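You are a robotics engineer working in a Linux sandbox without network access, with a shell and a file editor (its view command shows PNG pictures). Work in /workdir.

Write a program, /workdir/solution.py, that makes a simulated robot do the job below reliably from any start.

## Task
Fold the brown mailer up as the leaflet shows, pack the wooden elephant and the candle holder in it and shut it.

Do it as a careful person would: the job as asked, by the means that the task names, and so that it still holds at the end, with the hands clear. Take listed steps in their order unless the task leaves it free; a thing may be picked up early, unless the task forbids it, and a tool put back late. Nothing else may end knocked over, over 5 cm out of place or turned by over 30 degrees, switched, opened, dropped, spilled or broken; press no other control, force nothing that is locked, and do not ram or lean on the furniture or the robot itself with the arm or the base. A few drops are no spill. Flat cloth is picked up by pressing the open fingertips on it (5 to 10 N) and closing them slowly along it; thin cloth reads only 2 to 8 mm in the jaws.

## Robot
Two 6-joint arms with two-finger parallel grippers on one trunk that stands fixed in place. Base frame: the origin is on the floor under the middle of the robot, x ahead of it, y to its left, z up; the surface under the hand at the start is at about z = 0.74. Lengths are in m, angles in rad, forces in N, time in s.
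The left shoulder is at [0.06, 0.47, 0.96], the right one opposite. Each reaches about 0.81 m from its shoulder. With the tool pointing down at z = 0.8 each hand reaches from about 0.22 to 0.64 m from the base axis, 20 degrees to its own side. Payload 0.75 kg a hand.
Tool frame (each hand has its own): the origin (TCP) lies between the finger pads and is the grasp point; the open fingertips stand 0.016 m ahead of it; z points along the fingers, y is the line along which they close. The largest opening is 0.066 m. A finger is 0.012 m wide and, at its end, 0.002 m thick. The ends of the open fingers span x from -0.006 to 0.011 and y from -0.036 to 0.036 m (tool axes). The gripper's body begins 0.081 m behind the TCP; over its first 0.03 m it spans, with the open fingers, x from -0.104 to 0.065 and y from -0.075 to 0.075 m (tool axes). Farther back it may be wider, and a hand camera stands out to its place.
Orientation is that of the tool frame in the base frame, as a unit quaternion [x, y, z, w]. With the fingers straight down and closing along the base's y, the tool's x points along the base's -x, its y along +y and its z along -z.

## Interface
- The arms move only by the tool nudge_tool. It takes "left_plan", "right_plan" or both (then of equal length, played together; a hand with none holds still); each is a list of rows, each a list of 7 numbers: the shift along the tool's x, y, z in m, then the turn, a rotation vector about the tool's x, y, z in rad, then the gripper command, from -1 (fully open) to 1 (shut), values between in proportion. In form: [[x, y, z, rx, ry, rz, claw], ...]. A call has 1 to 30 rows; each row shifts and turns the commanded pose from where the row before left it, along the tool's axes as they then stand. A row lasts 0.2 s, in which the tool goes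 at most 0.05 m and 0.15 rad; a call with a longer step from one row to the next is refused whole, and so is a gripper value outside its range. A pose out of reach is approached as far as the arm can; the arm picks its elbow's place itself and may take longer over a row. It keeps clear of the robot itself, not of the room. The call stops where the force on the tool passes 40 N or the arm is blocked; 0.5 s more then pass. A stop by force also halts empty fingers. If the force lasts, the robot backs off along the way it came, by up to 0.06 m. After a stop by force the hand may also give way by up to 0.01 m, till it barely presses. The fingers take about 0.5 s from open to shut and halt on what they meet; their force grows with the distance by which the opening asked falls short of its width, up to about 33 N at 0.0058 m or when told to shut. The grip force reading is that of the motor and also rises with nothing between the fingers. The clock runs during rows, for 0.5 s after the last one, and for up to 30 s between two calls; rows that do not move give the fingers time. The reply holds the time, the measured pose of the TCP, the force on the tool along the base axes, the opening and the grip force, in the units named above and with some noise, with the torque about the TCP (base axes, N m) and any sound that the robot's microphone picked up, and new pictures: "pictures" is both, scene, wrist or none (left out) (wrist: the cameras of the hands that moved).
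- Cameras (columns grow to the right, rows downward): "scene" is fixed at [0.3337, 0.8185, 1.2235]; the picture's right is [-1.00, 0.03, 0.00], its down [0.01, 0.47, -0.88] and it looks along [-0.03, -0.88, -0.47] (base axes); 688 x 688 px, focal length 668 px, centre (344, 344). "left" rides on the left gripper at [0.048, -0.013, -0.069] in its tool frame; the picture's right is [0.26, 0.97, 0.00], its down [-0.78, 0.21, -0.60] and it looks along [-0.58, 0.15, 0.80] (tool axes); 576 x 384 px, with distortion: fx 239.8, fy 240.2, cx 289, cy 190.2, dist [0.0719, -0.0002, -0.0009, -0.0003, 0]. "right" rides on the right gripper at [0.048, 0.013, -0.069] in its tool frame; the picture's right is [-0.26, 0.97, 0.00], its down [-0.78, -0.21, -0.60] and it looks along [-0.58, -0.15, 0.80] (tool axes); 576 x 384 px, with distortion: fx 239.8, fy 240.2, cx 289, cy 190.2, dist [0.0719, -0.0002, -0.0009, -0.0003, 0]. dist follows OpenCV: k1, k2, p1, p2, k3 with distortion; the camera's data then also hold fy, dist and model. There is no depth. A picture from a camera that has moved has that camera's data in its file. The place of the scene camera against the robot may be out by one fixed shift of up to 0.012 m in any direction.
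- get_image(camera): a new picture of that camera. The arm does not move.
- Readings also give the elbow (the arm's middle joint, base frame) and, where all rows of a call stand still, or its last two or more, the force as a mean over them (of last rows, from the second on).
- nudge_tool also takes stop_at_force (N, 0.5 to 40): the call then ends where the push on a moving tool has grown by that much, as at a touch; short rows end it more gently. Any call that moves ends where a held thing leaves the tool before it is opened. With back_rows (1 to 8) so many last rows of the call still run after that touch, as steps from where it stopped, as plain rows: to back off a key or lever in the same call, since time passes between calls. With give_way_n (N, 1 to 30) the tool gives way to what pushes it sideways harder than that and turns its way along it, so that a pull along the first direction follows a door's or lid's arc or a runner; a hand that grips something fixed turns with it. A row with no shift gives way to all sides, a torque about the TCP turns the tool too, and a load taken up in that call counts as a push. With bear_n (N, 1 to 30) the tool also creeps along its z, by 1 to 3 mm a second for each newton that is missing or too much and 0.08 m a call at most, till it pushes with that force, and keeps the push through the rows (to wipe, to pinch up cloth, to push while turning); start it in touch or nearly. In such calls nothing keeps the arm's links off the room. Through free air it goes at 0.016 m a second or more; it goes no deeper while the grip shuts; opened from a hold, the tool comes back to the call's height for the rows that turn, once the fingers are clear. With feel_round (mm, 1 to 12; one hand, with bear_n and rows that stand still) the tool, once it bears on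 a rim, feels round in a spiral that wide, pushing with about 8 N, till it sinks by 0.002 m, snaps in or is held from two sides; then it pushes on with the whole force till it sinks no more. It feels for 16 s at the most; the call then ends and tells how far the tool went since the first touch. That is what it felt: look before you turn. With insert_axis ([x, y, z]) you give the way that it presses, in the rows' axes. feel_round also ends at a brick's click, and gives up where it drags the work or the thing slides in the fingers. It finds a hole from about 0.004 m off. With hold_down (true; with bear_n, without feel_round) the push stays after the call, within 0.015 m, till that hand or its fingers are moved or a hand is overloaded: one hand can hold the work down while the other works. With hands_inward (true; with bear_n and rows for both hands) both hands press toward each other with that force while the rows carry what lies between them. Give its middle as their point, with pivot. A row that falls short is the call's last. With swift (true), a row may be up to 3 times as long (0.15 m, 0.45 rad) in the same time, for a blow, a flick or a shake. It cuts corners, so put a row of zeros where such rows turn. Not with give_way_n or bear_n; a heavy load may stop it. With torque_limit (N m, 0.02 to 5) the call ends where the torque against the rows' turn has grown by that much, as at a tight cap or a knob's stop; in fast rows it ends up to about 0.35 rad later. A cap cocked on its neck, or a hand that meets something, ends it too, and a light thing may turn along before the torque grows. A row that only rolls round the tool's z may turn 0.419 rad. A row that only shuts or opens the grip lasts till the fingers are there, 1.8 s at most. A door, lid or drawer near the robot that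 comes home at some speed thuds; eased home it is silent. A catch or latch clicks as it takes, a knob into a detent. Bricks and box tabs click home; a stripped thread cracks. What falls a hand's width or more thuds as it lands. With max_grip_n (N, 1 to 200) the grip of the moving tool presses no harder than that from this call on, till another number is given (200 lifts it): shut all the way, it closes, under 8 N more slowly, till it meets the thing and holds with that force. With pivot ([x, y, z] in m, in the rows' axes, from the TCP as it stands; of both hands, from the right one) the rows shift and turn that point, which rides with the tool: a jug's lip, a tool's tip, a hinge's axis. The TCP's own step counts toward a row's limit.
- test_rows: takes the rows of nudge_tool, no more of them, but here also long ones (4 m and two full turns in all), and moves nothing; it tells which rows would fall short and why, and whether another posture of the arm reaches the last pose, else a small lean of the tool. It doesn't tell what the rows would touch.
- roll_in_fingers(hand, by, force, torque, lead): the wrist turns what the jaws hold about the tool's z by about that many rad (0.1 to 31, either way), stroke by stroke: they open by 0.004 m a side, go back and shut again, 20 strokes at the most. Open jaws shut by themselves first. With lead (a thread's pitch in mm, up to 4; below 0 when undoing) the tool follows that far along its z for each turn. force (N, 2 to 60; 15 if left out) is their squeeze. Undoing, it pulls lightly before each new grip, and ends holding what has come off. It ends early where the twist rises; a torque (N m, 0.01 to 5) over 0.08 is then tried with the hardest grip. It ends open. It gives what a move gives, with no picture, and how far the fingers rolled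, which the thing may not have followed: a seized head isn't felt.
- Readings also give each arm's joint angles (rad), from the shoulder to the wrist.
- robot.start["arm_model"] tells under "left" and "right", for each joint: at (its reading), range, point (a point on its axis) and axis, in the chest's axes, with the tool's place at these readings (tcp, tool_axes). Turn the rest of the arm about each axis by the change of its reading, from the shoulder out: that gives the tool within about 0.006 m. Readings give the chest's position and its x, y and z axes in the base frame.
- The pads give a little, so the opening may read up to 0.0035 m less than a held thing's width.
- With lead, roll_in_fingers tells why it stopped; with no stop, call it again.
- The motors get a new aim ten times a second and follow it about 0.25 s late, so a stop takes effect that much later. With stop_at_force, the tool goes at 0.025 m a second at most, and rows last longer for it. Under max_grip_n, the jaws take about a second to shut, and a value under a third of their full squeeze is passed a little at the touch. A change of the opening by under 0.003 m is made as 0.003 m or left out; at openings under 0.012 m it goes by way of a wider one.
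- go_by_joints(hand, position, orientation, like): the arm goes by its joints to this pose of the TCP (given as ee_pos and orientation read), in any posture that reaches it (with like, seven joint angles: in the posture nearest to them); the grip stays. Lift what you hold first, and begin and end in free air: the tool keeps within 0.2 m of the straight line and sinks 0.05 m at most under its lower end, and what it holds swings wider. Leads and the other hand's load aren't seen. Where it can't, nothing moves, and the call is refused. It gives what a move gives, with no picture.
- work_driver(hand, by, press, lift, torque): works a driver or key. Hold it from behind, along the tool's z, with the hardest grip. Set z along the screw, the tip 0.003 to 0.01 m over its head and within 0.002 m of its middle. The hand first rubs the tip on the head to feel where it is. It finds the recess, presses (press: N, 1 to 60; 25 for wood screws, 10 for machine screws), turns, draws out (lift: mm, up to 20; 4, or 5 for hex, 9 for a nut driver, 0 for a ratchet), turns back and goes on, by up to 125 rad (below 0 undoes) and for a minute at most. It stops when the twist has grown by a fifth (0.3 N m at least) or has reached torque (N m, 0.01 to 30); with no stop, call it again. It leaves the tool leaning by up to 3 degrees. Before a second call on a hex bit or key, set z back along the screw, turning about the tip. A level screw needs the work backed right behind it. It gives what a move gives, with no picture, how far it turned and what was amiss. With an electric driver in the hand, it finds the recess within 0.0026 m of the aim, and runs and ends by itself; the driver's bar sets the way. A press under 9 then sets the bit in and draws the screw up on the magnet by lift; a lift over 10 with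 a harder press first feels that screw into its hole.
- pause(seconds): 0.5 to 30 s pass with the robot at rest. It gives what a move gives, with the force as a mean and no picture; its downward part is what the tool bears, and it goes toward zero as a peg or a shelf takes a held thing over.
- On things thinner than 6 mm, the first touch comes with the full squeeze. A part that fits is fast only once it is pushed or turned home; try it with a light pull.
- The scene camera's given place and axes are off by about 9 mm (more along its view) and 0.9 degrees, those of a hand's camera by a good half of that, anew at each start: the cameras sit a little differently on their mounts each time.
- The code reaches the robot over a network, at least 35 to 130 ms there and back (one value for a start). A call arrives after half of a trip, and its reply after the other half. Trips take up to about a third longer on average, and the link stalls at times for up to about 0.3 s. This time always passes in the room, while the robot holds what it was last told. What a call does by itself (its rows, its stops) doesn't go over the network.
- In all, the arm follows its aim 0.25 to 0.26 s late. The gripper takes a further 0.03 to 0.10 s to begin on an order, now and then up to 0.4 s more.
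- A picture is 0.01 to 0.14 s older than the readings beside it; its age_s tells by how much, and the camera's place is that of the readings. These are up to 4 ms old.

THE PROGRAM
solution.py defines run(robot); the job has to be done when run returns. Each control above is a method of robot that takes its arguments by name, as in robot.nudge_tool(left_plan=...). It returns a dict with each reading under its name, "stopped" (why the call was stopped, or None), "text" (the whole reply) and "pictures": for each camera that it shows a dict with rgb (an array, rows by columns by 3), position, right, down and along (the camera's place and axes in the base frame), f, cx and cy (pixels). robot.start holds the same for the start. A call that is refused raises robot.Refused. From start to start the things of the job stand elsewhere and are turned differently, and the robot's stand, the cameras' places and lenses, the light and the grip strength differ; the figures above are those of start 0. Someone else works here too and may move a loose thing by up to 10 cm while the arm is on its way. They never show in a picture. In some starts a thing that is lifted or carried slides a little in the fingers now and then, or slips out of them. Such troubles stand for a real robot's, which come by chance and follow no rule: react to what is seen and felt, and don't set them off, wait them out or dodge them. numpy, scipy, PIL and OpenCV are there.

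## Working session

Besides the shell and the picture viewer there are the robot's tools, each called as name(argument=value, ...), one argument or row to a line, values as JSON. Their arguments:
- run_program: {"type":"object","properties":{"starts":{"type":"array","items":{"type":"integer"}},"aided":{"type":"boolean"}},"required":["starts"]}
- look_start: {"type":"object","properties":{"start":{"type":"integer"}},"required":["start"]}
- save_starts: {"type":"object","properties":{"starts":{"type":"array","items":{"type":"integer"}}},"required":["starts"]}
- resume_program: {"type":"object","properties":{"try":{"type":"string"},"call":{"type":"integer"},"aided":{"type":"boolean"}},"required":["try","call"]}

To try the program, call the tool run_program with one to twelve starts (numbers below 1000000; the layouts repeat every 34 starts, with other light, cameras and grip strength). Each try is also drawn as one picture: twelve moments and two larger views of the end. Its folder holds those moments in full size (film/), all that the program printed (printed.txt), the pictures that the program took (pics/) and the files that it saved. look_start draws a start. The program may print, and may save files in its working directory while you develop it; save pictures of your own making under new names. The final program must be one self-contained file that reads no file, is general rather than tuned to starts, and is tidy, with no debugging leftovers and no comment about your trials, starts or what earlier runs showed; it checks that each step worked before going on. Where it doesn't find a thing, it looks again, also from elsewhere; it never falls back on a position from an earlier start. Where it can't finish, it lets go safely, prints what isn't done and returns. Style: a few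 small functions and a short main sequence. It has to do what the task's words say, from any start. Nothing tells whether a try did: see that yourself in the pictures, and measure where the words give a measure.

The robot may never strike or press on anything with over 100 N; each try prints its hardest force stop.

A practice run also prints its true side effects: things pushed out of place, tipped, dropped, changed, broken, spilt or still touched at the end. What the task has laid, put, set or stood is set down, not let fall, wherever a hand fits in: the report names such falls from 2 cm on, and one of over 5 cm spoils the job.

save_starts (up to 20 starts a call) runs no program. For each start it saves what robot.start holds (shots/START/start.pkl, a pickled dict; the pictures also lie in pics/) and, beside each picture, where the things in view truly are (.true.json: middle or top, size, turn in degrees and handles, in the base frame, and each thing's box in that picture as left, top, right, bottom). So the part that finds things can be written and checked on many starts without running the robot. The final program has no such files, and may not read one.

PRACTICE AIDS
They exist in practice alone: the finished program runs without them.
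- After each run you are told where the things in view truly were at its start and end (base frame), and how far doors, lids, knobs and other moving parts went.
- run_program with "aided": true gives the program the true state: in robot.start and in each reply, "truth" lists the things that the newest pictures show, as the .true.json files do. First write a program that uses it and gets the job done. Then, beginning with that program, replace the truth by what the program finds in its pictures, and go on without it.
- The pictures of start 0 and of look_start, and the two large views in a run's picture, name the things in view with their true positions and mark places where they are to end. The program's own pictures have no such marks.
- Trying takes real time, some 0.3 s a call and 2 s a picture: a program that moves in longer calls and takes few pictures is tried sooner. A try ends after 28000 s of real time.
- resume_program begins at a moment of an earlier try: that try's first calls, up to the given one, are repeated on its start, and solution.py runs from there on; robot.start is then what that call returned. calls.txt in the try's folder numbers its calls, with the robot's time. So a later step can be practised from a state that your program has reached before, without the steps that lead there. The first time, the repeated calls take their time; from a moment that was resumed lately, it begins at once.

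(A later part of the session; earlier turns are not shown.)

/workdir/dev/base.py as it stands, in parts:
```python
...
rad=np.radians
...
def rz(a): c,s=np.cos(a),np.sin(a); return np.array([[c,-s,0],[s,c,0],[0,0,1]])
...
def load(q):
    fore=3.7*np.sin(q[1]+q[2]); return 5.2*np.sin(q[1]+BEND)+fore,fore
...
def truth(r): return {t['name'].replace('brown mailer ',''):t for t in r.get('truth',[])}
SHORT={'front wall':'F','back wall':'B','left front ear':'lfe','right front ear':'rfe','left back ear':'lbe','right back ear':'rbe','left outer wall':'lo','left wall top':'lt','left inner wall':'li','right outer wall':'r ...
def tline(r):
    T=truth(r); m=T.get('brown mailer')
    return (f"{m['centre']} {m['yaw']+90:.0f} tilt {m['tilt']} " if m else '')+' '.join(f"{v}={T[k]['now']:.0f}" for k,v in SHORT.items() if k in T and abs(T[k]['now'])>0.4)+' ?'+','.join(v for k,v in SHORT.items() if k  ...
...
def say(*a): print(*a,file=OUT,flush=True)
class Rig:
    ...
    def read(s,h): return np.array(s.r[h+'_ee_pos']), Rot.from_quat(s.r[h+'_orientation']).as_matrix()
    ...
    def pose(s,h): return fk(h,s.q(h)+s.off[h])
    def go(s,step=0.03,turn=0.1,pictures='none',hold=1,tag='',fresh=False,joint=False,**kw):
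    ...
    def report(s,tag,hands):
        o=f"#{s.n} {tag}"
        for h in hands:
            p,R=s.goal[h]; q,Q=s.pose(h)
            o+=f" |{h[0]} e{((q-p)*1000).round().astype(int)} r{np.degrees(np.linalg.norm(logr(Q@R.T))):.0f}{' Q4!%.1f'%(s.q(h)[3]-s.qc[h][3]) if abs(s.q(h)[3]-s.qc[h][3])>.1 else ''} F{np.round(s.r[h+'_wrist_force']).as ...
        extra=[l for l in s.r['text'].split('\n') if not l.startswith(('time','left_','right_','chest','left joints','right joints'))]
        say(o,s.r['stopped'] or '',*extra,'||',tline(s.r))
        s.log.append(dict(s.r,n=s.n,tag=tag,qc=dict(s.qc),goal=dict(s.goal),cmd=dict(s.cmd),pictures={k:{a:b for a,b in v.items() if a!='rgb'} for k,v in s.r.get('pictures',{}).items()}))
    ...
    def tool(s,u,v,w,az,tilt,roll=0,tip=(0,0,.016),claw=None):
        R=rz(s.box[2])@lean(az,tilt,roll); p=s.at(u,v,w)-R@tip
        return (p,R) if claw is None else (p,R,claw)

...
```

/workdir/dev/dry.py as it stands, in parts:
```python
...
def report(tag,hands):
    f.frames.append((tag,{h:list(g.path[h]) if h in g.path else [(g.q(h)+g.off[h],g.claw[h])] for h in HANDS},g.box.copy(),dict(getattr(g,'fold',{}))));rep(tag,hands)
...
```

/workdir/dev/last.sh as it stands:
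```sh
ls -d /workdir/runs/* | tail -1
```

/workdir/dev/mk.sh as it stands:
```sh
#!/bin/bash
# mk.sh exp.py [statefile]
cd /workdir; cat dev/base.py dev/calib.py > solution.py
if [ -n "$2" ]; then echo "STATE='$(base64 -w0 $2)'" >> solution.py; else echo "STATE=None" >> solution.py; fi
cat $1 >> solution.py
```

View /workdir/shots/5/pics/000_scene.png

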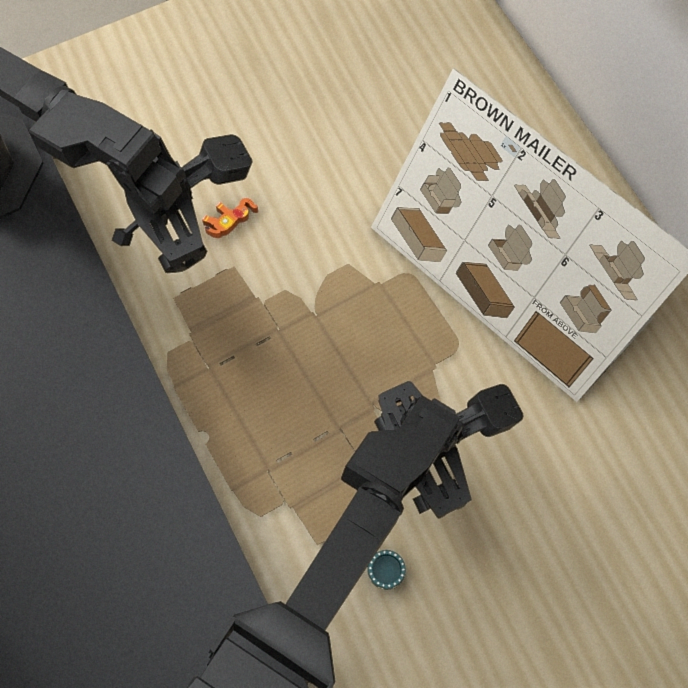

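View /workdir/start0/pics/000_scene.png

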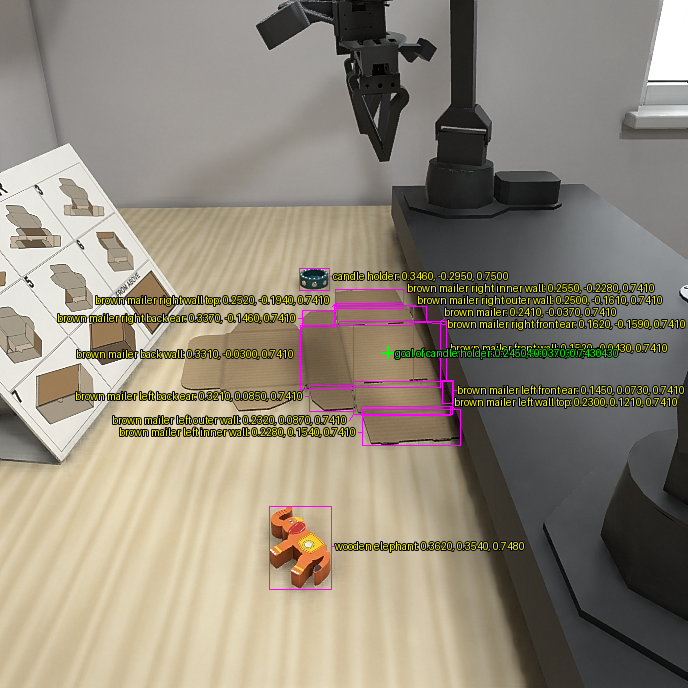

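```bash
cd /workdir; ls pics; ls runs/006_start5 runs/006_start5/pics | head -60; cat runs/011_start5/out.txt | sed 's/?.*//'; python - <<'E'
import json
T=json.load(open('shots/5/pics/000_scene.true.json'))
for t in T['things'][:20]: print({k:v for k,v in t.items() if k!='box'})
print([k for k in T])
E
```

```text
a.png
m_scene.png
templ.png
runs/006_start5:
calls.txt
film
film.png
log.pkl
out.txt
pics
printed.txt
solution.py
state_cal.pkl

runs/006_start5/pics:
000_left.json
000_left.png
000_right.json
000_right.png
000_scene.json
000_scene.png
001_scene.json
001_scene.png
002_left.json
002_left.png
003_left.json
003_left.png
005_left.json
005_left.png
006_left.json
006_left.png
008_left.json
008_left.png
010_left.json
010_left.png
012_left.json
012_left.png
015_right.json
015_right.png
016_right.json
016_right.png
018_right.json
018_right.png
019_right.json
019_right.png
021_right.json
021_right.png
023_right.json
023_right.png
025_right.json
025_right.png
041_left.json
041_left.png
041_scene.json
041_scene.png
046_left.json
046_left.png
046_scene.json
046_scene.png
049_left.json
049_left.png
049_scene.json
049_scene.png
#18 pre |r e[ 2 -3  0] r0 F[-5 -6  2] w0  || [0.315, -0.041, 0.741] 3 tilt 0  
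#19 hold 10 |r e[ 2 -3 -1] r1 F[0 1 4] w0  || [0.315, -0.041, 0.741] 3 tilt 0  
#20 hold 2 |r e[ 3 -1  4] r0 F[-2 -3 11] w0  || [0.316, -0.038, 0.741] 3 tilt 0  
#21 pre |l e[-2  0  1] r1 F[-7  6  3] w66  || [0.316, -0.038, 0.741] 3 tilt 0  
#22 down |l e[-3 -1  3] r1 F[-7  8  8] w66  || [0.316, -0.038, 0.741] 3 tilt 0  
#23 in 2 |l e[-1  2  3] r0 F[-10  12   7] w66  || [0.316, -0.038, 0.741] 3 tilt 0  
#24 in -2 |l e[1 5 2] r0 F[-10  14   8] w66  || [0.317, -0.038, 0.741] 3 tilt 0  
#25 in -5 |l e[3 6 2] r0 F[-9 16 10] w66  || [0.318, -0.039, 0.741] 2 tilt 0  
#26 up 3 |l e[ 1  6 -4] r1 F[ 4  1 -7] w66  || [0.318, -0.039, 0.741] 2 tilt 0  
#27 up 8 |l e[ 2  6 -5] r0 F[ 3  6 -6] w66  || [0.318, -0.039, 0.741] 2 tilt 0 lbe=3 
#28 up 13 |l e[ 1  8 -5] r1 F[-1  7 -5] w66  || [0.318, -0.039, 0.741] 2 tilt 0 lbe=9 
#29 up 18 |l e[ 2 11 -6] r1 F[-2 10 -4] w66  || [0.318, -0.039, 0.741] 2 tilt 0 lbe=14 
#30 up 23 |l e[-2  1 -3] r0 F[-2  2 -5] w66  || [0.319, -0.04, 0.741] 1 tilt 0  
#31 fold 45 |l e[-1  1 -3] r1 F[-2  2 -6] w66  || [0.319, -0.04, 0.741] 1 tilt 0  
#32 back |l e[-3  0  1] r1 F[ 3 -2  3] w66  || [0.319, -0.04, 0.741] 1 tilt 0  
#33 fold 70 |l e[-2  1  0] r1 F[-8  8  1] w66  || [0.319, -0.039, 0.741] 1 tilt 0  
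#34 back |l e[-3 -1  2] r1 F[ 1 -2  2] w66  || [0.319, -0.039, 0.741] 1 tilt 0  
#35 fold 95 |l e[-1  2  0] r1 F[-9  8  2] w66  || [0.319, -0.039, 0.741] 1 tilt 0  
#36 back |l e[-2  0  1] r1 F[ 1 -1  3] w66  || [0.319, -0.039, 0.741] 1 tilt 0  
#37 fold 120 |l e[-1  2  0] r0 F[-8  9  2] w66  || [0.319, -0.039, 0.741] 1 tilt 0  
#38 back |l e[-4 -1  2] r1 F[ 2 -2  3] w66  || [0.319, -0.039, 0.741] 1 tilt 0  
#39 fold 145 |l e[-3  2  0] r1 F[-7  9  3] w66  || [0.319, -0.039, 0.741] 1 tilt 0  
#40 back |l e[-2  0  3] r1 F[ 3 -2  4] w66  || [0.319, -0.039, 0.741] 1 tilt 0  
#41 wait  || [0.319, -0.039, 0.741] 1 tilt 0  
#42 away |l e[-2  2  0] r1 F[-2  2 -6] w66  || [0.319, -0.039, 0.741] 1 tilt 0  
#43 pre |l e[0 0 0] r1 F[ 7 -7 -4] w0  || [0.319, -0.039, 0.741] 1 tilt 0  
#44 down |l e[-1  0  4] r1 F[-5  6  4] w0  || [0.319, -0.039, 0.741] 1 tilt 0  
#45 in 2 |l e[1 2 3] r1 F[-4  8  2] w0  || [0.319, -0.039, 0.741] 1 tilt 0  
#46 in -2 |l e[1 5 3] r0 F[-6 12  4] w0  || [0.319, -0.039, 0.741] 1 tilt 0  
#47 in -5 |l e[1 8 3] r0 F[-7 17 10] w0  || [0.319, -0.039, 0.741] 1 tilt 0  
#48 up 3 |l e[ 0  7 -3] r1 F[ 1  6 -7] w0  || [0.319, -0.039, 0.741] 1 tilt 0 lo=0 
#49 up 8 |l e[ 0  8 -3] r1 F[-2  8 -6] w0  || [0.319, -0.039, 0.741] 1 tilt 0 lo=1 lt=1 li=1 
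#50 up 13 |l e[ 0  9 -3] r1 F[-2 11 -6] w0  || [0.319, -0.039, 0.741] 1 tilt 0 lo=1 lt=4 li=3 
#51 up 18 |l e[ 0 12 -5] r2 F[-2 14 -5] w0  || [0.319, -0.039, 0.741] 1 tilt 0 lt=6 li=6 
#52 up 23 |l e[ 0 11 -3] r2 F[-1 12 -2] w0  || [0.32, -0.044, 0.741] 1 tilt 0 lt=9 li=10 
{'name': 'brown mailer', 'centre': [0.315, -0.041, 0.741], 'size': [0.186, 0.118, 0.003], 'yaw': -87.0, 'tilt': 0, 'foot_top_z': [0.74, 0.743]}
{'name': 'wooden elephant', 'centre': [0.385, 0.263, 0.748], 'size': [0.086, 0.052, 0.017], 'yaw': -159.0, 'tilt': 0, 'foot_top_z': [0.74, 0.757]}
{'name': 'brown mailer inside', 'top': [0.319, -0.04, 0.743], 'size': [0.142, 0.091], 'yaw': -87.0}
{'name': 'candle holder', 'centre': [0.342, -0.339, 0.75], 'size': [0.053, 0.053, 0.02], 'yaw': -90.0, 'tilt': 0, 'foot_top_z': [0.74, 0.76]}
{'name': 'brown mailer right inner wall', 'centre': [0.325, -0.231, 0.741], 'handles': [[0.326, -0.254, 0.741]], 'moves': 'turns', 'axis': [-1.0, -0.05, 0.0], 'pivot': [0.323, -0.201, 0.741], 'now': 0.0, 'shut_open': [90.0, 0.0]}
{'name': 'brown mailer right wall top', 'centre': [0.323, -0.198, 0.741], 'moves': 'turns', 'axis': [-1.0, -0.05, 0.0], 'pivot': [0.323, -0.195, 0.741], 'now': 0.0, 'shut_open': [90.0, 0.0]}
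{'name': 'brown mailer right back ear', 'centre': [0.409, -0.152, 0.741], 'handles': [[0.406, -0.173, 0.741]], 'moves': 'turns', 'axis': [-1.0, -0.05, 0.0], 'pivot': [0.409, -0.126, 0.741], 'now': 0.0, 'shut_open': [90.0, 0.0]}
{'name': 'brown mailer right outer wall', 'centre': [0.321, -0.164, 0.741], 'moves': 'turns', 'axis': [-1.0, -0.05, 0.0], 'pivot': [0.32, -0.134, 0.741], 'now': -0.0, 'shut_open': [90.0, 0.0]}
{'name': 'brown mailer right lid wing', 'centre': [0.498, -0.136, 0.741], 'handles': [[0.512, -0.156, 0.741]], 'moves': 'turns', 'axis': [-1.0, -0.05, 0.0], 'pivot': [0.494, -0.113, 0.741], 'now': 0.0, 'shut_open': [90.0, 0.0]}
{'name': 'brown mailer right front ear', 'centre': [0.233, -0.161, 0.741], 'handles': [[0.238, -0.182, 0.741]], 'moves': 'turns', 'axis': [-1.0, -0.05, 0.0], 'pivot': [0.229, -0.135, 0.741], 'now': -0.0, 'shut_open': [90.0, 0.0]}
{'name': 'brown mailer left outer wall', 'centre': [0.308, 0.083, 0.741], 'moves': 'turns', 'axis': [1.0, 0.05, 0.0], 'pivot': [0.31, 0.053, 0.741], 'now': -0.0, 'shut_open': [90.0, 0.0]}
{'name': 'brown mailer left wall top', 'centre': [0.306, 0.117, 0.741], 'moves': 'turns', 'axis': [1.0, 0.05, 0.0], 'pivot': [0.306, 0.114, 0.741], 'now': 0.0, 'shut_open': [90.0, 0.0]}
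{'name': 'brown mailer left front ear', 'centre': [0.22, 0.071, 0.741], 'handles': [[0.223, 0.092, 0.741]], 'moves': 'turns', 'axis': [1.0, 0.05, 0.0], 'pivot': [0.22, 0.044, 0.741], 'now': -0.0, 'shut_open': [90.0, 0.0]}
{'name': 'brown mailer left inner wall', 'centre': [0.304, 0.15, 0.741], 'handles': [[0.303, 0.173, 0.741]], 'moves': 'turns', 'axis': [1.0, 0.05, 0.0], 'pivot': [0.306, 0.12, 0.741], 'now': 0.0, 'shut_open': [90.0, 0.0]}
{'name': 'brown mailer back wall', 'centre': [0.404, -0.036, 0.741], 'moves': 'turns', 'axis': [0.05, -1.0, 0.0], 'pivot': [0.374, -0.037, 0.741], 'now': -0.0, 'shut_open': [90.0, 0.0]}
{'name': 'brown mailer left back ear', 'centre': [0.397, 0.08, 0.741], 'handles': [[0.391, 0.101, 0.741]], 'moves': 'turns', 'axis': [1.0, 0.05, 0.0], 'pivot': [0.4, 0.054, 0.741], 'now': 0.0, 'shut_open': [90.0, 0.0]}
['time_s', 'things']
```

```bash
cd /workdir; cat > dev/e4.py <<'E'
def main(g):
    g.box=np.array([.3224,-.0408,.05])
    g.go(right=g.tool(0,-40,60,70,15,claw=1),tag='pre',joint=True)
    for w in(10,2): g.go(right=g.tool(0,-40,w,70,15),tag=f'hold {w}')
    for (u,h,r0,A,cl) in((82,90,54,(-85,0,-90),1),(0,157,63,(-85,0,-90),1)):
        e=h+r0
        R=g.tool(0,0,0,*A)[1]; tip=(0.002,np.sign(R[2,1]+1e-9)*0,.016)
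        g.go(left=g.tool(u,e+20,70,*A,tip=tip,claw=cl),tag='pre',joint=True)
        g.go(left=[g.tool(u,e+12,10,*A,tip=tip),g.tool(u,e+12,-2,*A,tip=tip)],tag='down',step=.01)
        g.go(left=g.tool(u,e-1,-2,*A,tip=tip),tag=f'in',step=.003)
        arc=lambda a,r=r0-1,dz=2:g.tool(u,h+r*np.cos(rad(a)),dz+r*np.sin(rad(a)),*A,tip=tip)
        for a in(10,20,30,40,50): g.go(left=[arc(a-5),arc(a)],tag=f'up {a}',step=.005)
        g.go(left=arc(50,38),tag='under',step=.005)
        arc=lambda a,r=38:g.tool(u,h+r*np.cos(rad(a))+2*np.sin(rad(a)),1.5+r*np.sin(rad(a))-2*np.cos(rad(a)),*A,tip=tip)
        a0=50
        for a in(50,70,90,120):
            g.go(left=[arc(b) for b in np.arange(a0,a+1,10)],tag=f'fold {a}',step=.008)
            g.go(left=[arc(b) for b in np.arange(a,9,-10)],tag='back',step=.01); a0=20
        g.r=g.robot.pause(seconds=20);g.n+=1;g.report('wait',[])
        g.go(left=[g.tool(u,e+30,20,*A,tip=tip),g.tool(u,e+30,90,*A,tip=tip)],tag='away',pictures='both')
E
dev/mk.sh dev/e4.py runs/006_start5/state_cal.pkl; python dev/dry.py
```

```text
calls 58
```

resume_program(
  try="006_start5",
  call=17,
  aided=true,
)

```text
start 5: the program ran to its end; ended at 188 s after 41 calls; force stops 0; side effects: gift box is still touched; picture: runs/012_start5/film.png
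truly, at the start (base frame, m): brown mailer middle [0.315, -0.041, 0.741], turned -87.0 degrees; wooden elephant middle [0.385, 0.263, 0.748], turned -159.0 degrees; brown mailer inside top [0.319, -0.04, 0.743], turned -87.0 degrees; candle holder middle [0.342, -0.339, 0.75], turned -90.0 degrees; brown mailer right inner wall middle [0.325, -0.231, 0.741], turned to 0.0 degrees (shut 90.0, open 0.0); brown mailer right wall top middle [0.323, -0.198, 0.741], turned to 0.0 degrees (shut 90.0, open 0.0); brown mailer right back ear middle [0.409, -0.152, 0.741], turned to 0.0 degrees (shut 90.0, open 0.0); brown mailer right outer wall middle [0.321, -0.164, 0.741], turned to -0.0 degrees (shut 90.0, open 0.0); brown mailer right lid wing middle [0.498, -0.136, 0.741], turned to 0.0 degrees (shut 90.0, open 0.0); brown mailer right front ear middle [0.233, -0.161, 0.741], turned to -0.0 degrees (shut 90.0, open 0.0); brown mailer left outer wall middle [0.308, 0.083, 0.741], turned to -0.0 degrees (shut 90.0, open 0.0); brown mailer left wall top middle [0.306, 0.117, 0.741], turned to 0.0 degrees (shut 90.0, open 0.0); brown mailer left front ear middle [0.22, 0.071, 0.741], turned to -0.0 degrees (shut 90.0, open 0.0); brown mailer left inner wall middle [0.304, 0.15, 0.741], turned to 0.0 degrees (shut 90.0, open 0.0); brown mailer back wall middle [0.404, -0.036, 0.741], turned to -0.0 degrees (shut 90.0, open 0.0); brown mailer left back ear middle [0.397, 0.08, 0.741], turned to 0.0 degrees (shut 90.0, open 0.0)
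truly, at the end (base frame, m): brown mailer middle [0.317, -0.037, 0.741], turned -87.0 degrees; wooden elephant middle [0.385, 0.263, 0.748], turned -159.0 degrees; candle holder middle [0.342, -0.339, 0.75], turned -90.0 degrees; brown mailer right outer wall middle [0.323, -0.161, 0.742], turned to 0.0 degrees (shut 90.0, open 0.0); brown mailer front wall middle [0.228, -0.041, 0.742], turned to 0.0 degrees (shut 90.0, open 0.0); brown mailer back wall middle [0.407, -0.033, 0.741], turned to 0.0 degrees (shut 90.0, open 0.0); brown mailer right wall top middle [0.324, -0.195, 0.742], turned to -0.0 degrees (shut 90.0, open 0.0); brown mailer right back ear middle [0.411, -0.149, 0.742], turned to 0.0 degrees (shut 90.0, open 0.0); brown mailer right front ear middle [0.234, -0.157, 0.742], turned to -0.0 degrees (shut 90.0, open 0.0); brown mailer left inner wall middle [0.309, 0.154, 0.742], turned to -0.5 degrees (shut 90.0, open 0.0); brown mailer left wall top middle [0.31, 0.12, 0.742], turned to -0.6 degrees (shut 90.0, open 0.0); brown mailer right inner wall middle [0.326, -0.228, 0.742], turned to -0.0 degrees (shut 90.0, open 0.0); brown mailer left outer wall middle [0.312, 0.087, 0.742], turned to 0.9 degrees (shut 90.0, open 0.0); brown mailer lid middle [0.495, -0.029, 0.741], turned to -0.0 degrees (shut 90.0, open 0.0); brown mailer left back ear middle [0.4, 0.083, 0.745], turned to 7.6 degrees (shut 90.0, open 0.0); brown mailer left front ear middle [0.224, 0.075, 0.742], turned to 0.0 degrees (shut 90.0, open 0.0)
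truly, parts that move: brown mailer right inner wall turns from 90 (shut) to 0 (open) degrees: 0 at the start, 0 to 0 on the way, -0 at the end; brown mailer right wall top turns from 90 (shut) to 0 (open) degrees: 0 at the start, 0 to 0 on the way, -0 at the end; brown mailer right back ear turns from 90 (shut) to 0 (open) degrees: 0 at the start, 0 to 0 on the way, 0 at the end; brown mailer right outer wall turns from 90 (shut) to 0 (open) degrees: -0 at the start, -0 to -0 on the way, 0 at the end; brown mailer right lid wing turns from 90 (shut) to 0 (open) degrees: 0 at the start, 0 to 0 on the way, 0 at the end; brown mailer right front ear turns from 90 (shut) to 0 (open) degrees: -0 at the start, -0 to -0 on the way, -0 at the end; brown mailer left outer wall turns from 90 (shut) to 0 (open) degrees: -0 at the start, -0 to 3.4 on the way, 0.9 at the end; brown mailer left wall top turns from 90 (shut) to 0 (open) degrees: 0 at the start, -0.6 to 11.2 on the way, -0.6 at the end
```

```bash
cd /workdir; cat $(dev/last.sh)/out.txt | sed 's/?.*//'
```

```text
#18 pre |r e[ 2 -3  0] r0 F[-5 -6  2] w0  || [0.315, -0.041, 0.741] 3 tilt 0  
#19 hold 10 |r e[ 2 -3 -1] r1 F[0 1 4] w0  || [0.315, -0.041, 0.741] 3 tilt 0  
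#20 hold 2 |r e[ 3 -1  4] r0 F[-2 -3 11] w0  || [0.316, -0.038, 0.741] 3 tilt 0  
#21 pre |l e[-2  2  1] r1 F[-8  8  2] w0  || [0.316, -0.038, 0.741] 3 tilt 0  
#22 down |l e[-1  1  1] r1 F[-6  7  4] w0  || [0.316, -0.038, 0.741] 3 tilt 0  
#23 in |l e[-1  6  1] r1 F[-11  16   6] w0  || [0.316, -0.038, 0.741] 3 tilt 0  
#24 up 10 |l e[ 0  5 -5] r1 F[-2  7 -6] w0  || [0.316, -0.038, 0.741] 3 tilt 0 lbe=8 
#25 up 20 |l e[ 0  6 -5] r1 F[-2  7 -6] w0  || [0.316, -0.038, 0.741] 3 tilt 0 lbe=17 
#26 up 30 |l e[ 0  6 -4] r1 F[-3  7 -5] w0  || [0.317, -0.038, 0.741] 3 tilt 0 lbe=28 
#27 up 40 |l e[-1  0 -1] r0 F[-4  3 -5] w0  || [0.317, -0.038, 0.741] 3 tilt 0 lbe=9 
#28 up 50 |l e[-1  0  0] r1 F[-8 10  1] w0  || [0.317, -0.038, 0.741] 3 tilt 0 lbe=9 
#29 under |l e[-1  1  0] r1 F[-10  10   2] w0  || [0.317, -0.038, 0.741] 3 tilt 0 lbe=9 
#30 fold 50 |l e[-1  1  0] r1 F[ 5 -4  2] w0  || [0.317, -0.038, 0.741] 3 tilt 0 lbe=9 
#31 back |l e[-3 -1  1] r0 F[ 3 -2  4] w0  || [0.317, -0.038, 0.741] 3 tilt 0 lbe=8 
#32 fold 70 |l e[-2  0  0] r0 F[-9 12  1] w0  || [0.317, -0.038, 0.741] 3 tilt 0 lbe=8 
#33 back |l e[-2 -2  1] r0 F[ 3 -3  4] w0  || [0.317, -0.038, 0.741] 3 tilt 0 lbe=8 
#34 fold 90 |l e[-1  0  0] r1 F[-9 12  1] w0  || [0.317, -0.038, 0.741] 3 tilt 0 lbe=7 
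#35 back |l e[-3 -1  1] r1 F[ 2 -2  3] w0  || [0.317, -0.038, 0.741] 3 tilt 0 lbe=7 
#36 fold 120 |l e[-1  0 -1] r1 F[-10  13   1] w0  || [0.317, -0.038, 0.741] 3 tilt 0 lbe=7 
#37 back |l e[-4 -2  2] r1 F[ 1 -1  3] w0  || [0.317, -0.038, 0.741] 3 tilt 0 lbe=7 
#38 wait  || [0.317, -0.038, 0.741] 3 tilt 0 lbe=2 
#39 away |l e[-2  0 -2] r0 F[-2  2 -5] w0  || [0.317, -0.038, 0.741] 3 tilt 0 lbe=8 
#40 pre |l e[-1  1 -1] r1 F[ 6 -7 -3] w0  || [0.317, -0.038, 0.741] 3 tilt 0 lbe=8 
#41 down |l e[-2 -1  3] r0 F[-5  6  4] w0  || [0.317, -0.037, 0.741] 3 tilt 0 lbe=8 
#42 in |l e[0 5 2] r0 F[-8 16  8] w0  || [0.317, -0.037, 0.741] 3 tilt 0 lbe=8 
#43 up 10 |l e[ 0  5 -2] r1 F[-1  8  0] w0  || [0.317, -0.037, 0.741] 3 tilt 0 lbe=8 lo=2 lt=3 li=3 
#44 up 20 |l e[ 0  6 -3] r1 F[-1  7 -6] w0  || [0.317, -0.037, 0.741] 3 tilt 0 lbe=8 lo=3 lt=6 li=6 
#45 up 30 |l e[ 0  7 -3] r1 F[-1  9 -5] w0  || [0.317, -0.037, 0.741] 3 tilt 0 lbe=8 lo=3 lt=11 li=11 
#46 up 40 |l e[-1  1 -1] r0 F[-2  2 -5] w0  || [0.317, -0.037, 0.741] 3 tilt 0 lbe=8 lo=1 lt=-1 li=-0 
#47 up 50 |l e[-1  0 -1] r1 F[-2  3 -6] w0  || [0.317, -0.037, 0.741] 3 tilt 0 lbe=8 lo=1 lt=-1 li=-0 
#48 under |l e[0 0 2] r1 F[-6  7  2] w0  || [0.317, -0.037, 0.741] 3 tilt 0 lbe=8 lo=1 lt=-1 li=-0 
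#49 fold 50 |l e[-1  0  2] r0 F[ 1 -2  2] w0  || [0.317, -0.037, 0.741] 3 tilt 0 lbe=8 lo=1 lt=-1 li=-0 
#50 back |l e[-1 -1  2] r0 F[ 2 -2  4] w0  || [0.317, -0.037, 0.741] 3 tilt 0 lbe=8 lo=1 lt=-1 li=-0 
#51 fold 70 |l e[-1  1  1] r1 F[-6  8  1] w0  || [0.317, -0.037, 0.741] 3 tilt 0 lbe=8 lo=1 lt=-1 li=-0 
#52 back |l e[-1 -2  3] r0 F[ 2 -3  3] w0  || [0.317, -0.037, 0.741] 3 tilt 0 lbe=8 lo=1 lt=-1 li=-0 
#53 fold 90 |l e[0 0 1] r1 F[-6  8  1] w0  || [0.317, -0.037, 0.741] 3 tilt 0 lbe=8 lo=1 lt=-1 li=-0 
#54 back |l e[-1 -2  3] r0 F[ 1 -2  3] w0  || [0.317, -0.037, 0.741] 3 tilt 0 lbe=8 lo=1 lt=-1 li=-0 
#55 fold 120 |l e[ 0 -1  0] r0 F[-7  9  2] w0  || [0.317, -0.037, 0.741] 3 tilt 0 lbe=8 lo=1 lt=-1 li=-0 
#56 back |l e[-1 -3  3] r0 F[ 1 -3  4] w0  || [0.317, -0.037, 0.741] 3 tilt 0 lbe=8 lo=1 lt=-1 li=-0 
#57 wait  || [0.317, -0.037, 0.741] 3 tilt 0 lbe=8 lo=1 lt=-1 li=-0 
#58 away |l e[ 0  0 -1] r1 F[-2  2 -7] w0  || [0.317, -0.037, 0.741] 3 tilt 0 lbe=8 lo=1 lt=-1 li=-0 
```

```bash
cd /workdir; cat > dev/e4.py <<'E'
def wait(g,t): g.r=g.robot.pause(seconds=t);g.n+=1;g.report(f'wait {t}',[])
def main(g):
    g.box=np.array([.3224,-.0408,.05])
    g.go(right=g.tool(0,-40,60,70,15,claw=1),tag='pre',joint=True)
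    g.go(right=[g.tool(0,-40,w,70,15) for w in (10,2)],tag=f'hold',step=.01)
    g.box+=[.001,.003,0]
    for (u,h,r0,A,cl,mode) in((82,90,54,(-85,0,-90),1,0),(0,157,63,(-85,0,-90),1,1),(82,90,54,(-85,0,-90),1,1)):
        e=h+r0; tip=(0.002,0,.016)
        g.go(left=g.tool(u,e+20,70,*A,tip=tip,claw=cl),tag='pre',joint=True)
        g.go(left=[g.tool(u,e+12,10,*A,tip=tip),g.tool(u,e+12,-2,*A,tip=tip)],tag='down',step=.01)
        arc=lambda a,r=r0-1,dz=0:g.tool(u,h+r*np.cos(rad(a)),dz+r*np.sin(rad(a)),*A,tip=tip)
        IN=[g.tool(u,e+v,-2,*A,tip=tip) for v in (8,4,1,-1,-1)]
        if mode==0:
            g.go(left=IN+[arc(a) for a in (5,10,15,20)],tag='lift')
            for t in (1,2,4,8): wait(g,t)
        else:
            g.go(left=IN+[arc(a,r0-1-a/15) for a in (5,12,20,30,40,50,60)],tag='lift',pictures='wrist')
            wait(g,2)
        g.go(left=[g.tool(u,e+30,40,*A,tip=tip),g.tool(u,e+30,90,*A,tip=tip)],tag='away')
E
dev/mk.sh dev/e4.py runs/006_start5/state_cal.pkl; python dev/dry.py
```

```text
calls 37
```

resume_program(
  try="006_start5",
  call=17,
  aided=true,
)

```text
start 5: the program ran to its end; ended at 127 s after 20 calls; force stops 0; side effects: gift box is still touched; picture: runs/013_start5/film.png
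truly, at the start (base frame, m): brown mailer middle [0.315, -0.041, 0.741], turned -87.0 degrees; wooden elephant middle [0.385, 0.263, 0.748], turned -159.0 degrees; brown mailer inside top [0.319, -0.04, 0.743], turned -87.0 degrees; candle holder middle [0.342, -0.339, 0.75], turned -90.0 degrees; brown mailer right inner wall middle [0.325, -0.231, 0.741], turned to 0.0 degrees (shut 90.0, open 0.0); brown mailer right wall top middle [0.323, -0.198, 0.741], turned to 0.0 degrees (shut 90.0, open 0.0); brown mailer right back ear middle [0.409, -0.152, 0.741], turned to 0.0 degrees (shut 90.0, open 0.0); brown mailer right outer wall middle [0.321, -0.164, 0.741], turned to -0.0 degrees (shut 90.0, open 0.0); brown mailer right lid wing middle [0.498, -0.136, 0.741], turned to 0.0 degrees (shut 90.0, open 0.0); brown mailer right front ear middle [0.233, -0.161, 0.741], turned to -0.0 degrees (shut 90.0, open 0.0); brown mailer left outer wall middle [0.308, 0.083, 0.741], turned to -0.0 degrees (shut 90.0, open 0.0); brown mailer left wall top middle [0.306, 0.117, 0.741], turned to 0.0 degrees (shut 90.0, open 0.0); brown mailer left front ear middle [0.22, 0.071, 0.741], turned to -0.0 degrees (shut 90.0, open 0.0); brown mailer left inner wall middle [0.304, 0.15, 0.741], turned to 0.0 degrees (shut 90.0, open 0.0); brown mailer back wall middle [0.404, -0.036, 0.741], turned to -0.0 degrees (shut 90.0, open 0.0); brown mailer left back ear middle [0.397, 0.08, 0.741], turned to 0.0 degrees (shut 90.0, open 0.0)
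truly, at the end (base frame, m): brown mailer middle [0.316, -0.038, 0.741], turned -87.0 degrees; wooden elephant middle [0.385, 0.263, 0.748], turned -159.0 degrees; candle holder middle [0.342, -0.339, 0.75], turned -90.0 degrees; brown mailer right outer wall middle [0.323, -0.162, 0.742], turned to 0.0 degrees (shut 90.0, open 0.0); brown mailer front wall middle [0.227, -0.042, 0.742], turned to 0.0 degrees (shut 90.0, open 0.0); brown mailer back wall middle [0.406, -0.033, 0.741], turned to -0.0 degrees (shut 90.0, open 0.0); brown mailer right wall top middle [0.324, -0.196, 0.742], turned to -0.0 degrees (shut 90.0, open 0.0); brown mailer right back ear middle [0.41, -0.149, 0.742], turned to 0.0 degrees (shut 90.0, open 0.0); brown mailer right front ear middle [0.234, -0.158, 0.742], turned to 0.0 degrees (shut 90.0, open 0.0); brown mailer left back ear middle [0.399, 0.083, 0.742], turned to 0.2 degrees (shut 90.0, open 0.0); brown mailer left inner wall middle [0.307, 0.153, 0.742], turned to 0.1 degrees (shut 90.0, open 0.0); brown mailer left wall top middle [0.308, 0.12, 0.742], turned to -0.0 degrees (shut 90.0, open 0.0); brown mailer left outer wall middle [0.31, 0.086, 0.742], turned to 0.0 degrees (shut 90.0, open 0.0); brown mailer right inner wall middle [0.326, -0.229, 0.742], turned to -0.0 degrees (shut 90.0, open 0.0); brown mailer left lid wing middle [0.489, 0.076, 0.742], turned to 0.0 degrees (shut 90.0, open 0.0); brown mailer lid middle [0.494, -0.029, 0.741], turned to 0.0 degrees (shut 90.0, open 0.0)
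truly, parts that move: brown mailer right inner wall turns from 90 (shut) to 0 (open) degrees: 0 at the start, 0 to 0 on the way, -0 at the end; brown mailer right wall top turns from 90 (shut) to 0 (open) degrees: 0 at the start, 0 to 0 on the way, -0 at the end; brown mailer right back ear turns from 90 (shut) to 0 (open) degrees: 0 at the start, 0 to 0 on the way, 0 at the end; brown mailer right outer wall turns from 90 (shut) to 0 (open) degrees: -0 at the start, -0 to -0 on the way, 0 at the end; brown mailer right lid wing turns from 90 (shut) to 0 (open) degrees: 0 at the start, 0 to 0 on the way, 0 at the end; brown mailer right front ear turns from 90 (shut) to 0 (open) degrees: -0 at the start, -0 to -0 on the way, 0 at the end; brown mailer left outer wall turns from 90 (shut) to 0 (open) degrees: -0 at the start, -0 to -0 on the way, 0 at the end; brown mailer left wall top turns from 90 (shut) to 0 (open) degrees: 0 at the start, 0 to 0 on the way, -0 at the end
```

```bash
cd /workdir; cat $(dev/last.sh)/out.txt | sed 's/?.*//; s/\[0.3.*tilt 0//'
```

```text
#18 pre |r e[ 2 -3  0] r0 F[-5 -6  2] w0  ||   
#19 hold |r e[ 3 -1  4] r1 F[0 1 7] w0  ||   
#20 pre |l e[-2  2  1] r1 F[-7  8  1] w0  ||   
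#21 down |l e[-2  0  1] r1 F[-8  9  5] w0  ||   
#22 lift |l e[ 0  1 -1] r1 F[-1  2 -6] w0  ||   
#23 wait 1  ||   
#24 wait 2  ||   
#25 wait 4  ||   
#26 wait 8  ||   
#27 away |l e[-2  1 -2] r1 F[-2  2 -5] w0  ||   
#28 pre |l e[0 1 1] r1 F[ 8 -7 -2] w0  ||   
#29 down |l e[-2  0  2] r1 F[-5  6  4] w0  ||   
#30 lift |l e[0 0 2] r1 F[-7  8  2] w0  ||   
#31 wait 2  ||   
#32 away |l e[-2  1  0] r1 F[-2  2 -6] w0  ||   
#33 pre |l e[-2 -1  1] r1 F[-9  9  1] w0  ||   
#34 down |l e[-1  2  1] r1 F[-7  8  3] w0  ||   
#35 lift |l e[-1  1  0] r0 F[-9 10  1] w0  ||   
#36 wait 2  ||   
#37 away |l e[-3  1 -2] r0 F[-2  2 -6] w0  ||   
```

```bash
cd /workdir; cat >> dev/base.py <<'E'
def wait(g,t,tag=None): g.r=g.robot.pause(seconds=t);g.n+=1;g.report(tag or f'wait {t}',[])
def ang(g,k):
    T=truth(g.r); n=[a for a,b in SHORT.items() if b==k][0]; return T[n]['now'] if n in T else np.nan
def err(g,h): return (rz(-g.box[2])@(g.pose(h)[0]-g.goal[h][0])*1000)
def relocate(g,shift=(.0074,.0002,-.002)):
    m=truth(g.r).get('brown mailer')
    if m: g.box=np.array([*m['centre'][:2],rad(m['yaw']+90)])+shift
E
python - <<'E'
s=open('/workdir/dev/base.py').read()
s=s.replace("        say(o,s.r['stopped'] or '',*extra,'||',tline(s.r))","        if tag or s.r['stopped'] or extra: say(o,s.r['stopped'] or '',*extra,'||',tline(s.r))")
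open('/workdir/dev/base.py','w').write(s)
E
cat > dev/e4.py <<'E'
def main(g):
    g.box=np.array([.3224,-.0408,.05])
    g.go(right=g.tool(0,-40,60,70,15,claw=1),joint=True)
    g.go(right=[g.tool(0,-40,w,70,15) for w in (10,1)],tag=f'hold',step=.01)
    u=0;e=220.5
    for name,A,cl,tip in(('outer0',(-85,0,-90),1,(.002,.002,.016)),('outer-18',(-85,-18,-90),1,(.002,.002,.016)),('narrow',(-85,0,0),1,(-.003,0,.016)),('narrow-15',(-85,-15,0),1,(-.003,0,.016)),('pad8',(-85,8,-90),-1,(.002,-.033,.016))):
        R=g.tool(0,0,0,*A)[1]
        if name!='narrow' and name!='narrow-15': tip=(tip[0],-tip[1]*np.sign(R[1,1]),tip[2])
        g.go(left=g.tool(u,e+20,70,*A,tip=tip,claw=cl),joint=True)
        for pre in(3,5,7,10,14):
            relocate(g)
            g.go(left=[g.tool(u,e+12,20,*A,tip=tip),g.tool(u,e+12,-2,*A,tip=tip)],step=.01)
            g.go(left=g.tool(u,e-pre,-2,*A,tip=tip),step=.004); e1=err(g,'left')
            g.go(left=g.tool(u,e-pre-2,20,*A,tip=tip),step=.006); e2=err(g,'left')
            hgt=lambda:np.round(61*np.sin(rad(ang(g,'lo')))+7*np.sin(rad(ang(g,'lo')+ang(g,'lt')))+59.4*np.sin(rad(ang(g,'lo')+ang(g,'lt')+ang(g,'li'))),1)
            H=[hgt()]
            for t in(2,4,8):
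                if H[-1]>3: g.r=g.robot.pause(seconds=t); g.n+=1; H.append(hgt())
            say(name,pre,'in',e1.round(1)[1:],'up',e2.round(1)[1:],*H,g.box.round(3))
            g.go(left=g.tool(u,e+12,20,*A,tip=tip))
        g.go(left=g.tool(u,e+20,70,*A,tip=tip))
E
dev/mk.sh dev/e4.py runs/006_start5/state_cal.pkl; python dev/dry.py
```

```text
calls 129
```

resume_program(
  try="006_start5",
  call=17,
  aided=true,
)

```text
start 5: the program ran to its end; ended at 384 s after 138 calls; force stops 0; side effects: gift box is still touched; picture: runs/014_start5/film.png
truly, at the start (base frame, m): brown mailer middle [0.315, -0.041, 0.741], turned -87.0 degrees; wooden elephant middle [0.385, 0.263, 0.748], turned -159.0 degrees; brown mailer inside top [0.319, -0.04, 0.743], turned -87.0 degrees; candle holder middle [0.342, -0.339, 0.75], turned -90.0 degrees; brown mailer right inner wall middle [0.325, -0.231, 0.741], turned to 0.0 degrees (shut 90.0, open 0.0); brown mailer right wall top middle [0.323, -0.198, 0.741], turned to 0.0 degrees (shut 90.0, open 0.0); brown mailer right back ear middle [0.409, -0.152, 0.741], turned to 0.0 degrees (shut 90.0, open 0.0); brown mailer right outer wall middle [0.321, -0.164, 0.741], turned to -0.0 degrees (shut 90.0, open 0.0); brown mailer right lid wing middle [0.498, -0.136, 0.741], turned to 0.0 degrees (shut 90.0, open 0.0); brown mailer right front ear middle [0.233, -0.161, 0.741], turned to -0.0 degrees (shut 90.0, open 0.0); brown mailer left outer wall middle [0.308, 0.083, 0.741], turned to -0.0 degrees (shut 90.0, open 0.0); brown mailer left wall top middle [0.306, 0.117, 0.741], turned to 0.0 degrees (shut 90.0, open 0.0); brown mailer left front ear middle [0.22, 0.071, 0.741], turned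 to -0.0 degrees (shut 90.0, open 0.0); brown mailer left inner wall middle [0.304, 0.15, 0.741], turned to 0.0 degrees (shut 90.0, open 0.0); brown mailer back wall middle [0.404, -0.036, 0.741], turned to -0.0 degrees (shut 90.0, open 0.0); brown mailer left back ear middle [0.397, 0.08, 0.741], turned to 0.0 degrees (shut 90.0, open 0.0)
truly, at the end (base frame, m): brown mailer middle [0.323, -0.053, 0.741], turned -89.0 degrees; wooden elephant middle [0.385, 0.263, 0.748], turned -159.0 degrees; candle holder middle [0.342, -0.339, 0.75], turned -90.0 degrees; brown mailer right outer wall middle [0.324, -0.177, 0.742], turned to 0.0 degrees (shut 90.0, open 0.0); brown mailer left inner wall middle [0.32, 0.138, 0.742], turned to 0.5 degrees (shut 90.0, open 0.0); brown mailer front wall middle [0.233, -0.054, 0.742], turned to 0.0 degrees (shut 90.0, open 0.0); brown mailer back wall middle [0.412, -0.052, 0.741], turned to -0.0 degrees (shut 90.0, open 0.0); brown mailer left wall top middle [0.32, 0.105, 0.742], turned to 0.3 degrees (shut 90.0, open 0.0); brown mailer right back ear middle [0.413, -0.168, 0.742], turned to 0.0 degrees (shut 90.0, open 0.0); brown mailer right wall top middle [0.325, -0.211, 0.742], turned to -0.0 degrees (shut 90.0, open 0.0); brown mailer left outer wall middle [0.321, 0.071, 0.742], turned to 0.0 degrees (shut 90.0, open 0.0); brown mailer right inner wall middle [0.325, -0.244, 0.742], turned to -0.0 degrees (shut 90.0, open 0.0); brown mailer left back ear middle [0.409, 0.064, 0.742], turned to 0.0 degrees (shut 90.0, open 0.0); brown mailer left front ear middle [0.233, 0.062, 0.742], turned to 0.0 degrees (shut 90.0, open 0.0); brown mailer lid middle [0.5, -0.05, 0.741], turned to 0.0 degrees (shut 90.0, open 0.0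); brown mailer right lid wing middle [0.503, -0.155, 0.742], turned to 0.0 degrees (shut 90.0, open 0.0)
truly, parts that move: brown mailer right inner wall turns from 90 (shut) to 0 (open) degrees: 0 at the start, 0 to 0 on the way, -0 at the end; brown mailer right wall top turns from 90 (shut) to 0 (open) degrees: 0 at the start, 0 to 0 on the way, -0 at the end; brown mailer right back ear turns from 90 (shut) to 0 (open) degrees: 0 at the start, 0 to 0 on the way, 0 at the end; brown mailer right outer wall turns from 90 (shut) to 0 (open) degrees: -0 at the start, -0 to -0 on the way, 0 at the end; brown mailer right lid wing turns from 90 (shut) to 0 (open) degrees: 0 at the start, 0 to 0 on the way, 0 at the end; brown mailer right front ear turns from 90 (shut) to 0 (open) degrees: -0 at the start, -0 to -0 on the way, 0 at the end; brown mailer left outer wall turns from 90 (shut) to 0 (open) degrees: -0 at the start, -0 to 5.9 on the way, 0 at the end; brown mailer left wall top turns from 90 (shut) to 0 (open) degrees: 0 at the start, -0.3 to 10.6 on the way, 0.3 at the end
```

```bash
cd /workdir; cat $(dev/last.sh)/out.txt | sed 's/?.*//; s/\[0.3[^ ]*,.*tilt 0//'
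```

```text
#19 hold |r e[ 3 -1  5] r1 F[-2 -2 10] w0  ||   
outer0 3 in [0.7 1.7] up [ 0.7 -0.4] 0.0 [ 0.323 -0.038  0.05 ]
outer0 5 in [2.4 2.1] up [ 0.9 -0.1] 2.5 [ 0.323 -0.038  0.05 ]
outer0 7 in [5.6 1.2] up [ 5.  -2.2] 19.9 20.7 22.0 23.5 [ 0.323 -0.038  0.05 ]
outer0 10 in [8.3 2.2] up [ 7.8 -2.7] 17.5 18.8 19.8 21.4 [ 0.323 -0.039  0.05 ]
outer0 14 in [9.4 2.2] up [ 6.6 -0.1] 19.6 20.6 0.3 [ 0.324 -0.039  0.05 ]
outer-18 3 in [1.5 3.1] up [0.2 1.6] 0.1 [ 0.325 -0.044  0.05 ]
outer-18 5 in [2.9 2.2] up [0.3 0.5] 0.0 [ 0.325 -0.043  0.05 ]
outer-18 7 in [4.6 2.4] up [0.5 0.6] 0.0 [ 0.325 -0.043  0.05 ]
outer-18 10 in [8.5 1.1] up [ 6.3 -1.9] 19.0 20.0 21.3 23.1 [ 0.325 -0.043  0.05 ]
outer-18 14 in [10.1  1.8] up [0.3 0.1] 0.0 [ 0.326 -0.045  0.033]
narrow 3 in [0.4 2.1] up [ 0.8 -0.7] 2.0 [ 0.327 -0.048  0.033]
narrow 5 in [2.7 1.8] up [ 1.1 -0.8] 2.3 [ 0.327 -0.048  0.033]
narrow 7 in [4.4 1.7] up [ 4.8 -1.2] 20.8 21.7 22.7 24.5 [ 0.327 -0.048  0.033]
narrow 10 in [7.2 1.8] up [1.5 1.5] 1.1 [ 0.327 -0.048  0.033]
narrow 14 in [11.   1.7] up [2.6 2.7] -0.1 [ 0.327 -0.048  0.033]
narrow-15 3 in [0.8 2.6] up [0.9 1.4] -0.1 [ 0.327 -0.048  0.033]
narrow-15 5 in [3.  2.9] up [1.3 1.7] -0.1 [ 0.327 -0.048  0.033]
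narrow-15 7 in [4.8 2.2] up [1.5 0.4] -0.1 [ 0.327 -0.048  0.033]
narrow-15 10 in [7.5 2.1] up [1.4 0.7] 0.0 [ 0.327 -0.048  0.033]
narrow-15 14 in [9.5 1.4] up [ 7.4 -1.5] 19.6 20.6 21.4 23.0 [ 0.327 -0.048  0.033]
pad8 3 in [1.8 2.4] up [ 2.7 -0.2] 0.4 [ 0.328 -0.052  0.033]
pad8 5 in [3.6 2.6] up [3.1 0.1] 0.2 [ 0.328 -0.052  0.033]
pad8 7 in [5.2 2.4] up [ 5.7 -0.2] 20.1 21.0 22.3 23.5 [ 0.328 -0.052  0.033]
pad8 10 in [7.9 1. ] up [ 8.4 -3.6] 18.2 19.2 20.4 22.0 [ 0.328 -0.052  0.033]
pad8 14 in [11.3  1.3] up [11.8 -5. ] 16.1 17.4 18.8 21.0 [ 0.329 -0.052  0.015]
```

```bash
cd /workdir; cat > dev/e4.py <<'E'
def main(g):
    g.box=np.array([.3224,-.0408,.05])
    g.go(right=g.tool(0,-60,60,70,25,claw=1),joint=True)
    g.go(right=[g.tool(0,-60,w,70,25) for w in (10,-2)],tag=f'hold',step=.01)
    relocate(g)
    for (u,h,r0,keys) in((82,90,54,['lbe']),(0,157,63.5,['lo','lt','li'])):
        A=(-85,8,-90); R=g.tool(0,0,0,*A)[1]; tip=(.002,.033*np.sign(R[1,1]),.016); e=h+r0
        T=lambda v,w,**k:g.tool(u,v,w,*A,tip=tip,**k)
        st=lambda:' '.join(f'{ang(g,k):.1f}' for k in keys+['B'])
        g.go(left=T(e+20,70,claw=-1),joint=True)
        g.go(left=[T(e+12,20),T(e+12,-2)],step=.01)
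        g.go(left=T(e-9,-2),step=.004)
        arc=lambda a,r:T(h+r*np.cos(rad(a)),r*np.sin(rad(a)))
        for a in(15,30,45,60): g.go(left=[arc(b,r0-9) for b in(a-10,a-5,a)],step=.006); say('lift',a,st(),err(g,'left').round())
        g.go(left=[T(e,r0*.8),T(e+12,5)]); say('rest',st())
        arc=lambda a,r=40:T(h+r*np.cos(rad(a))+2*np.sin(rad(a)),1.5+r*np.sin(rad(a))-2*np.cos(rad(a)))
        for a,t in((70,0),(90,0),(90,10),(120,0),(120,0),(150,0)):
            g.go(left=[arc(b) for b in np.arange(10,a+1,10)],step=.01); o=st()
            if t: g.r=g.robot.pause(seconds=t); g.n+=1
            g.go(left=[arc(b) for b in np.arange(a,9,-10)],step=.02); o2=st()
            g.r=g.robot.pause(seconds=10); g.n+=1
            say('fold',a,t,'|',o,'|',o2,'|',st())
        g.r=g.robot.pause(seconds=30); g.n+=1; say('later',st())
        g.go(left=[T(e+50,20),T(e+50,120)],tag='away',pictures='scene')
E
dev/mk.sh dev/e4.py runs/006_start5/state_cal.pkl; python dev/dry.py
```

```text
calls 77
```

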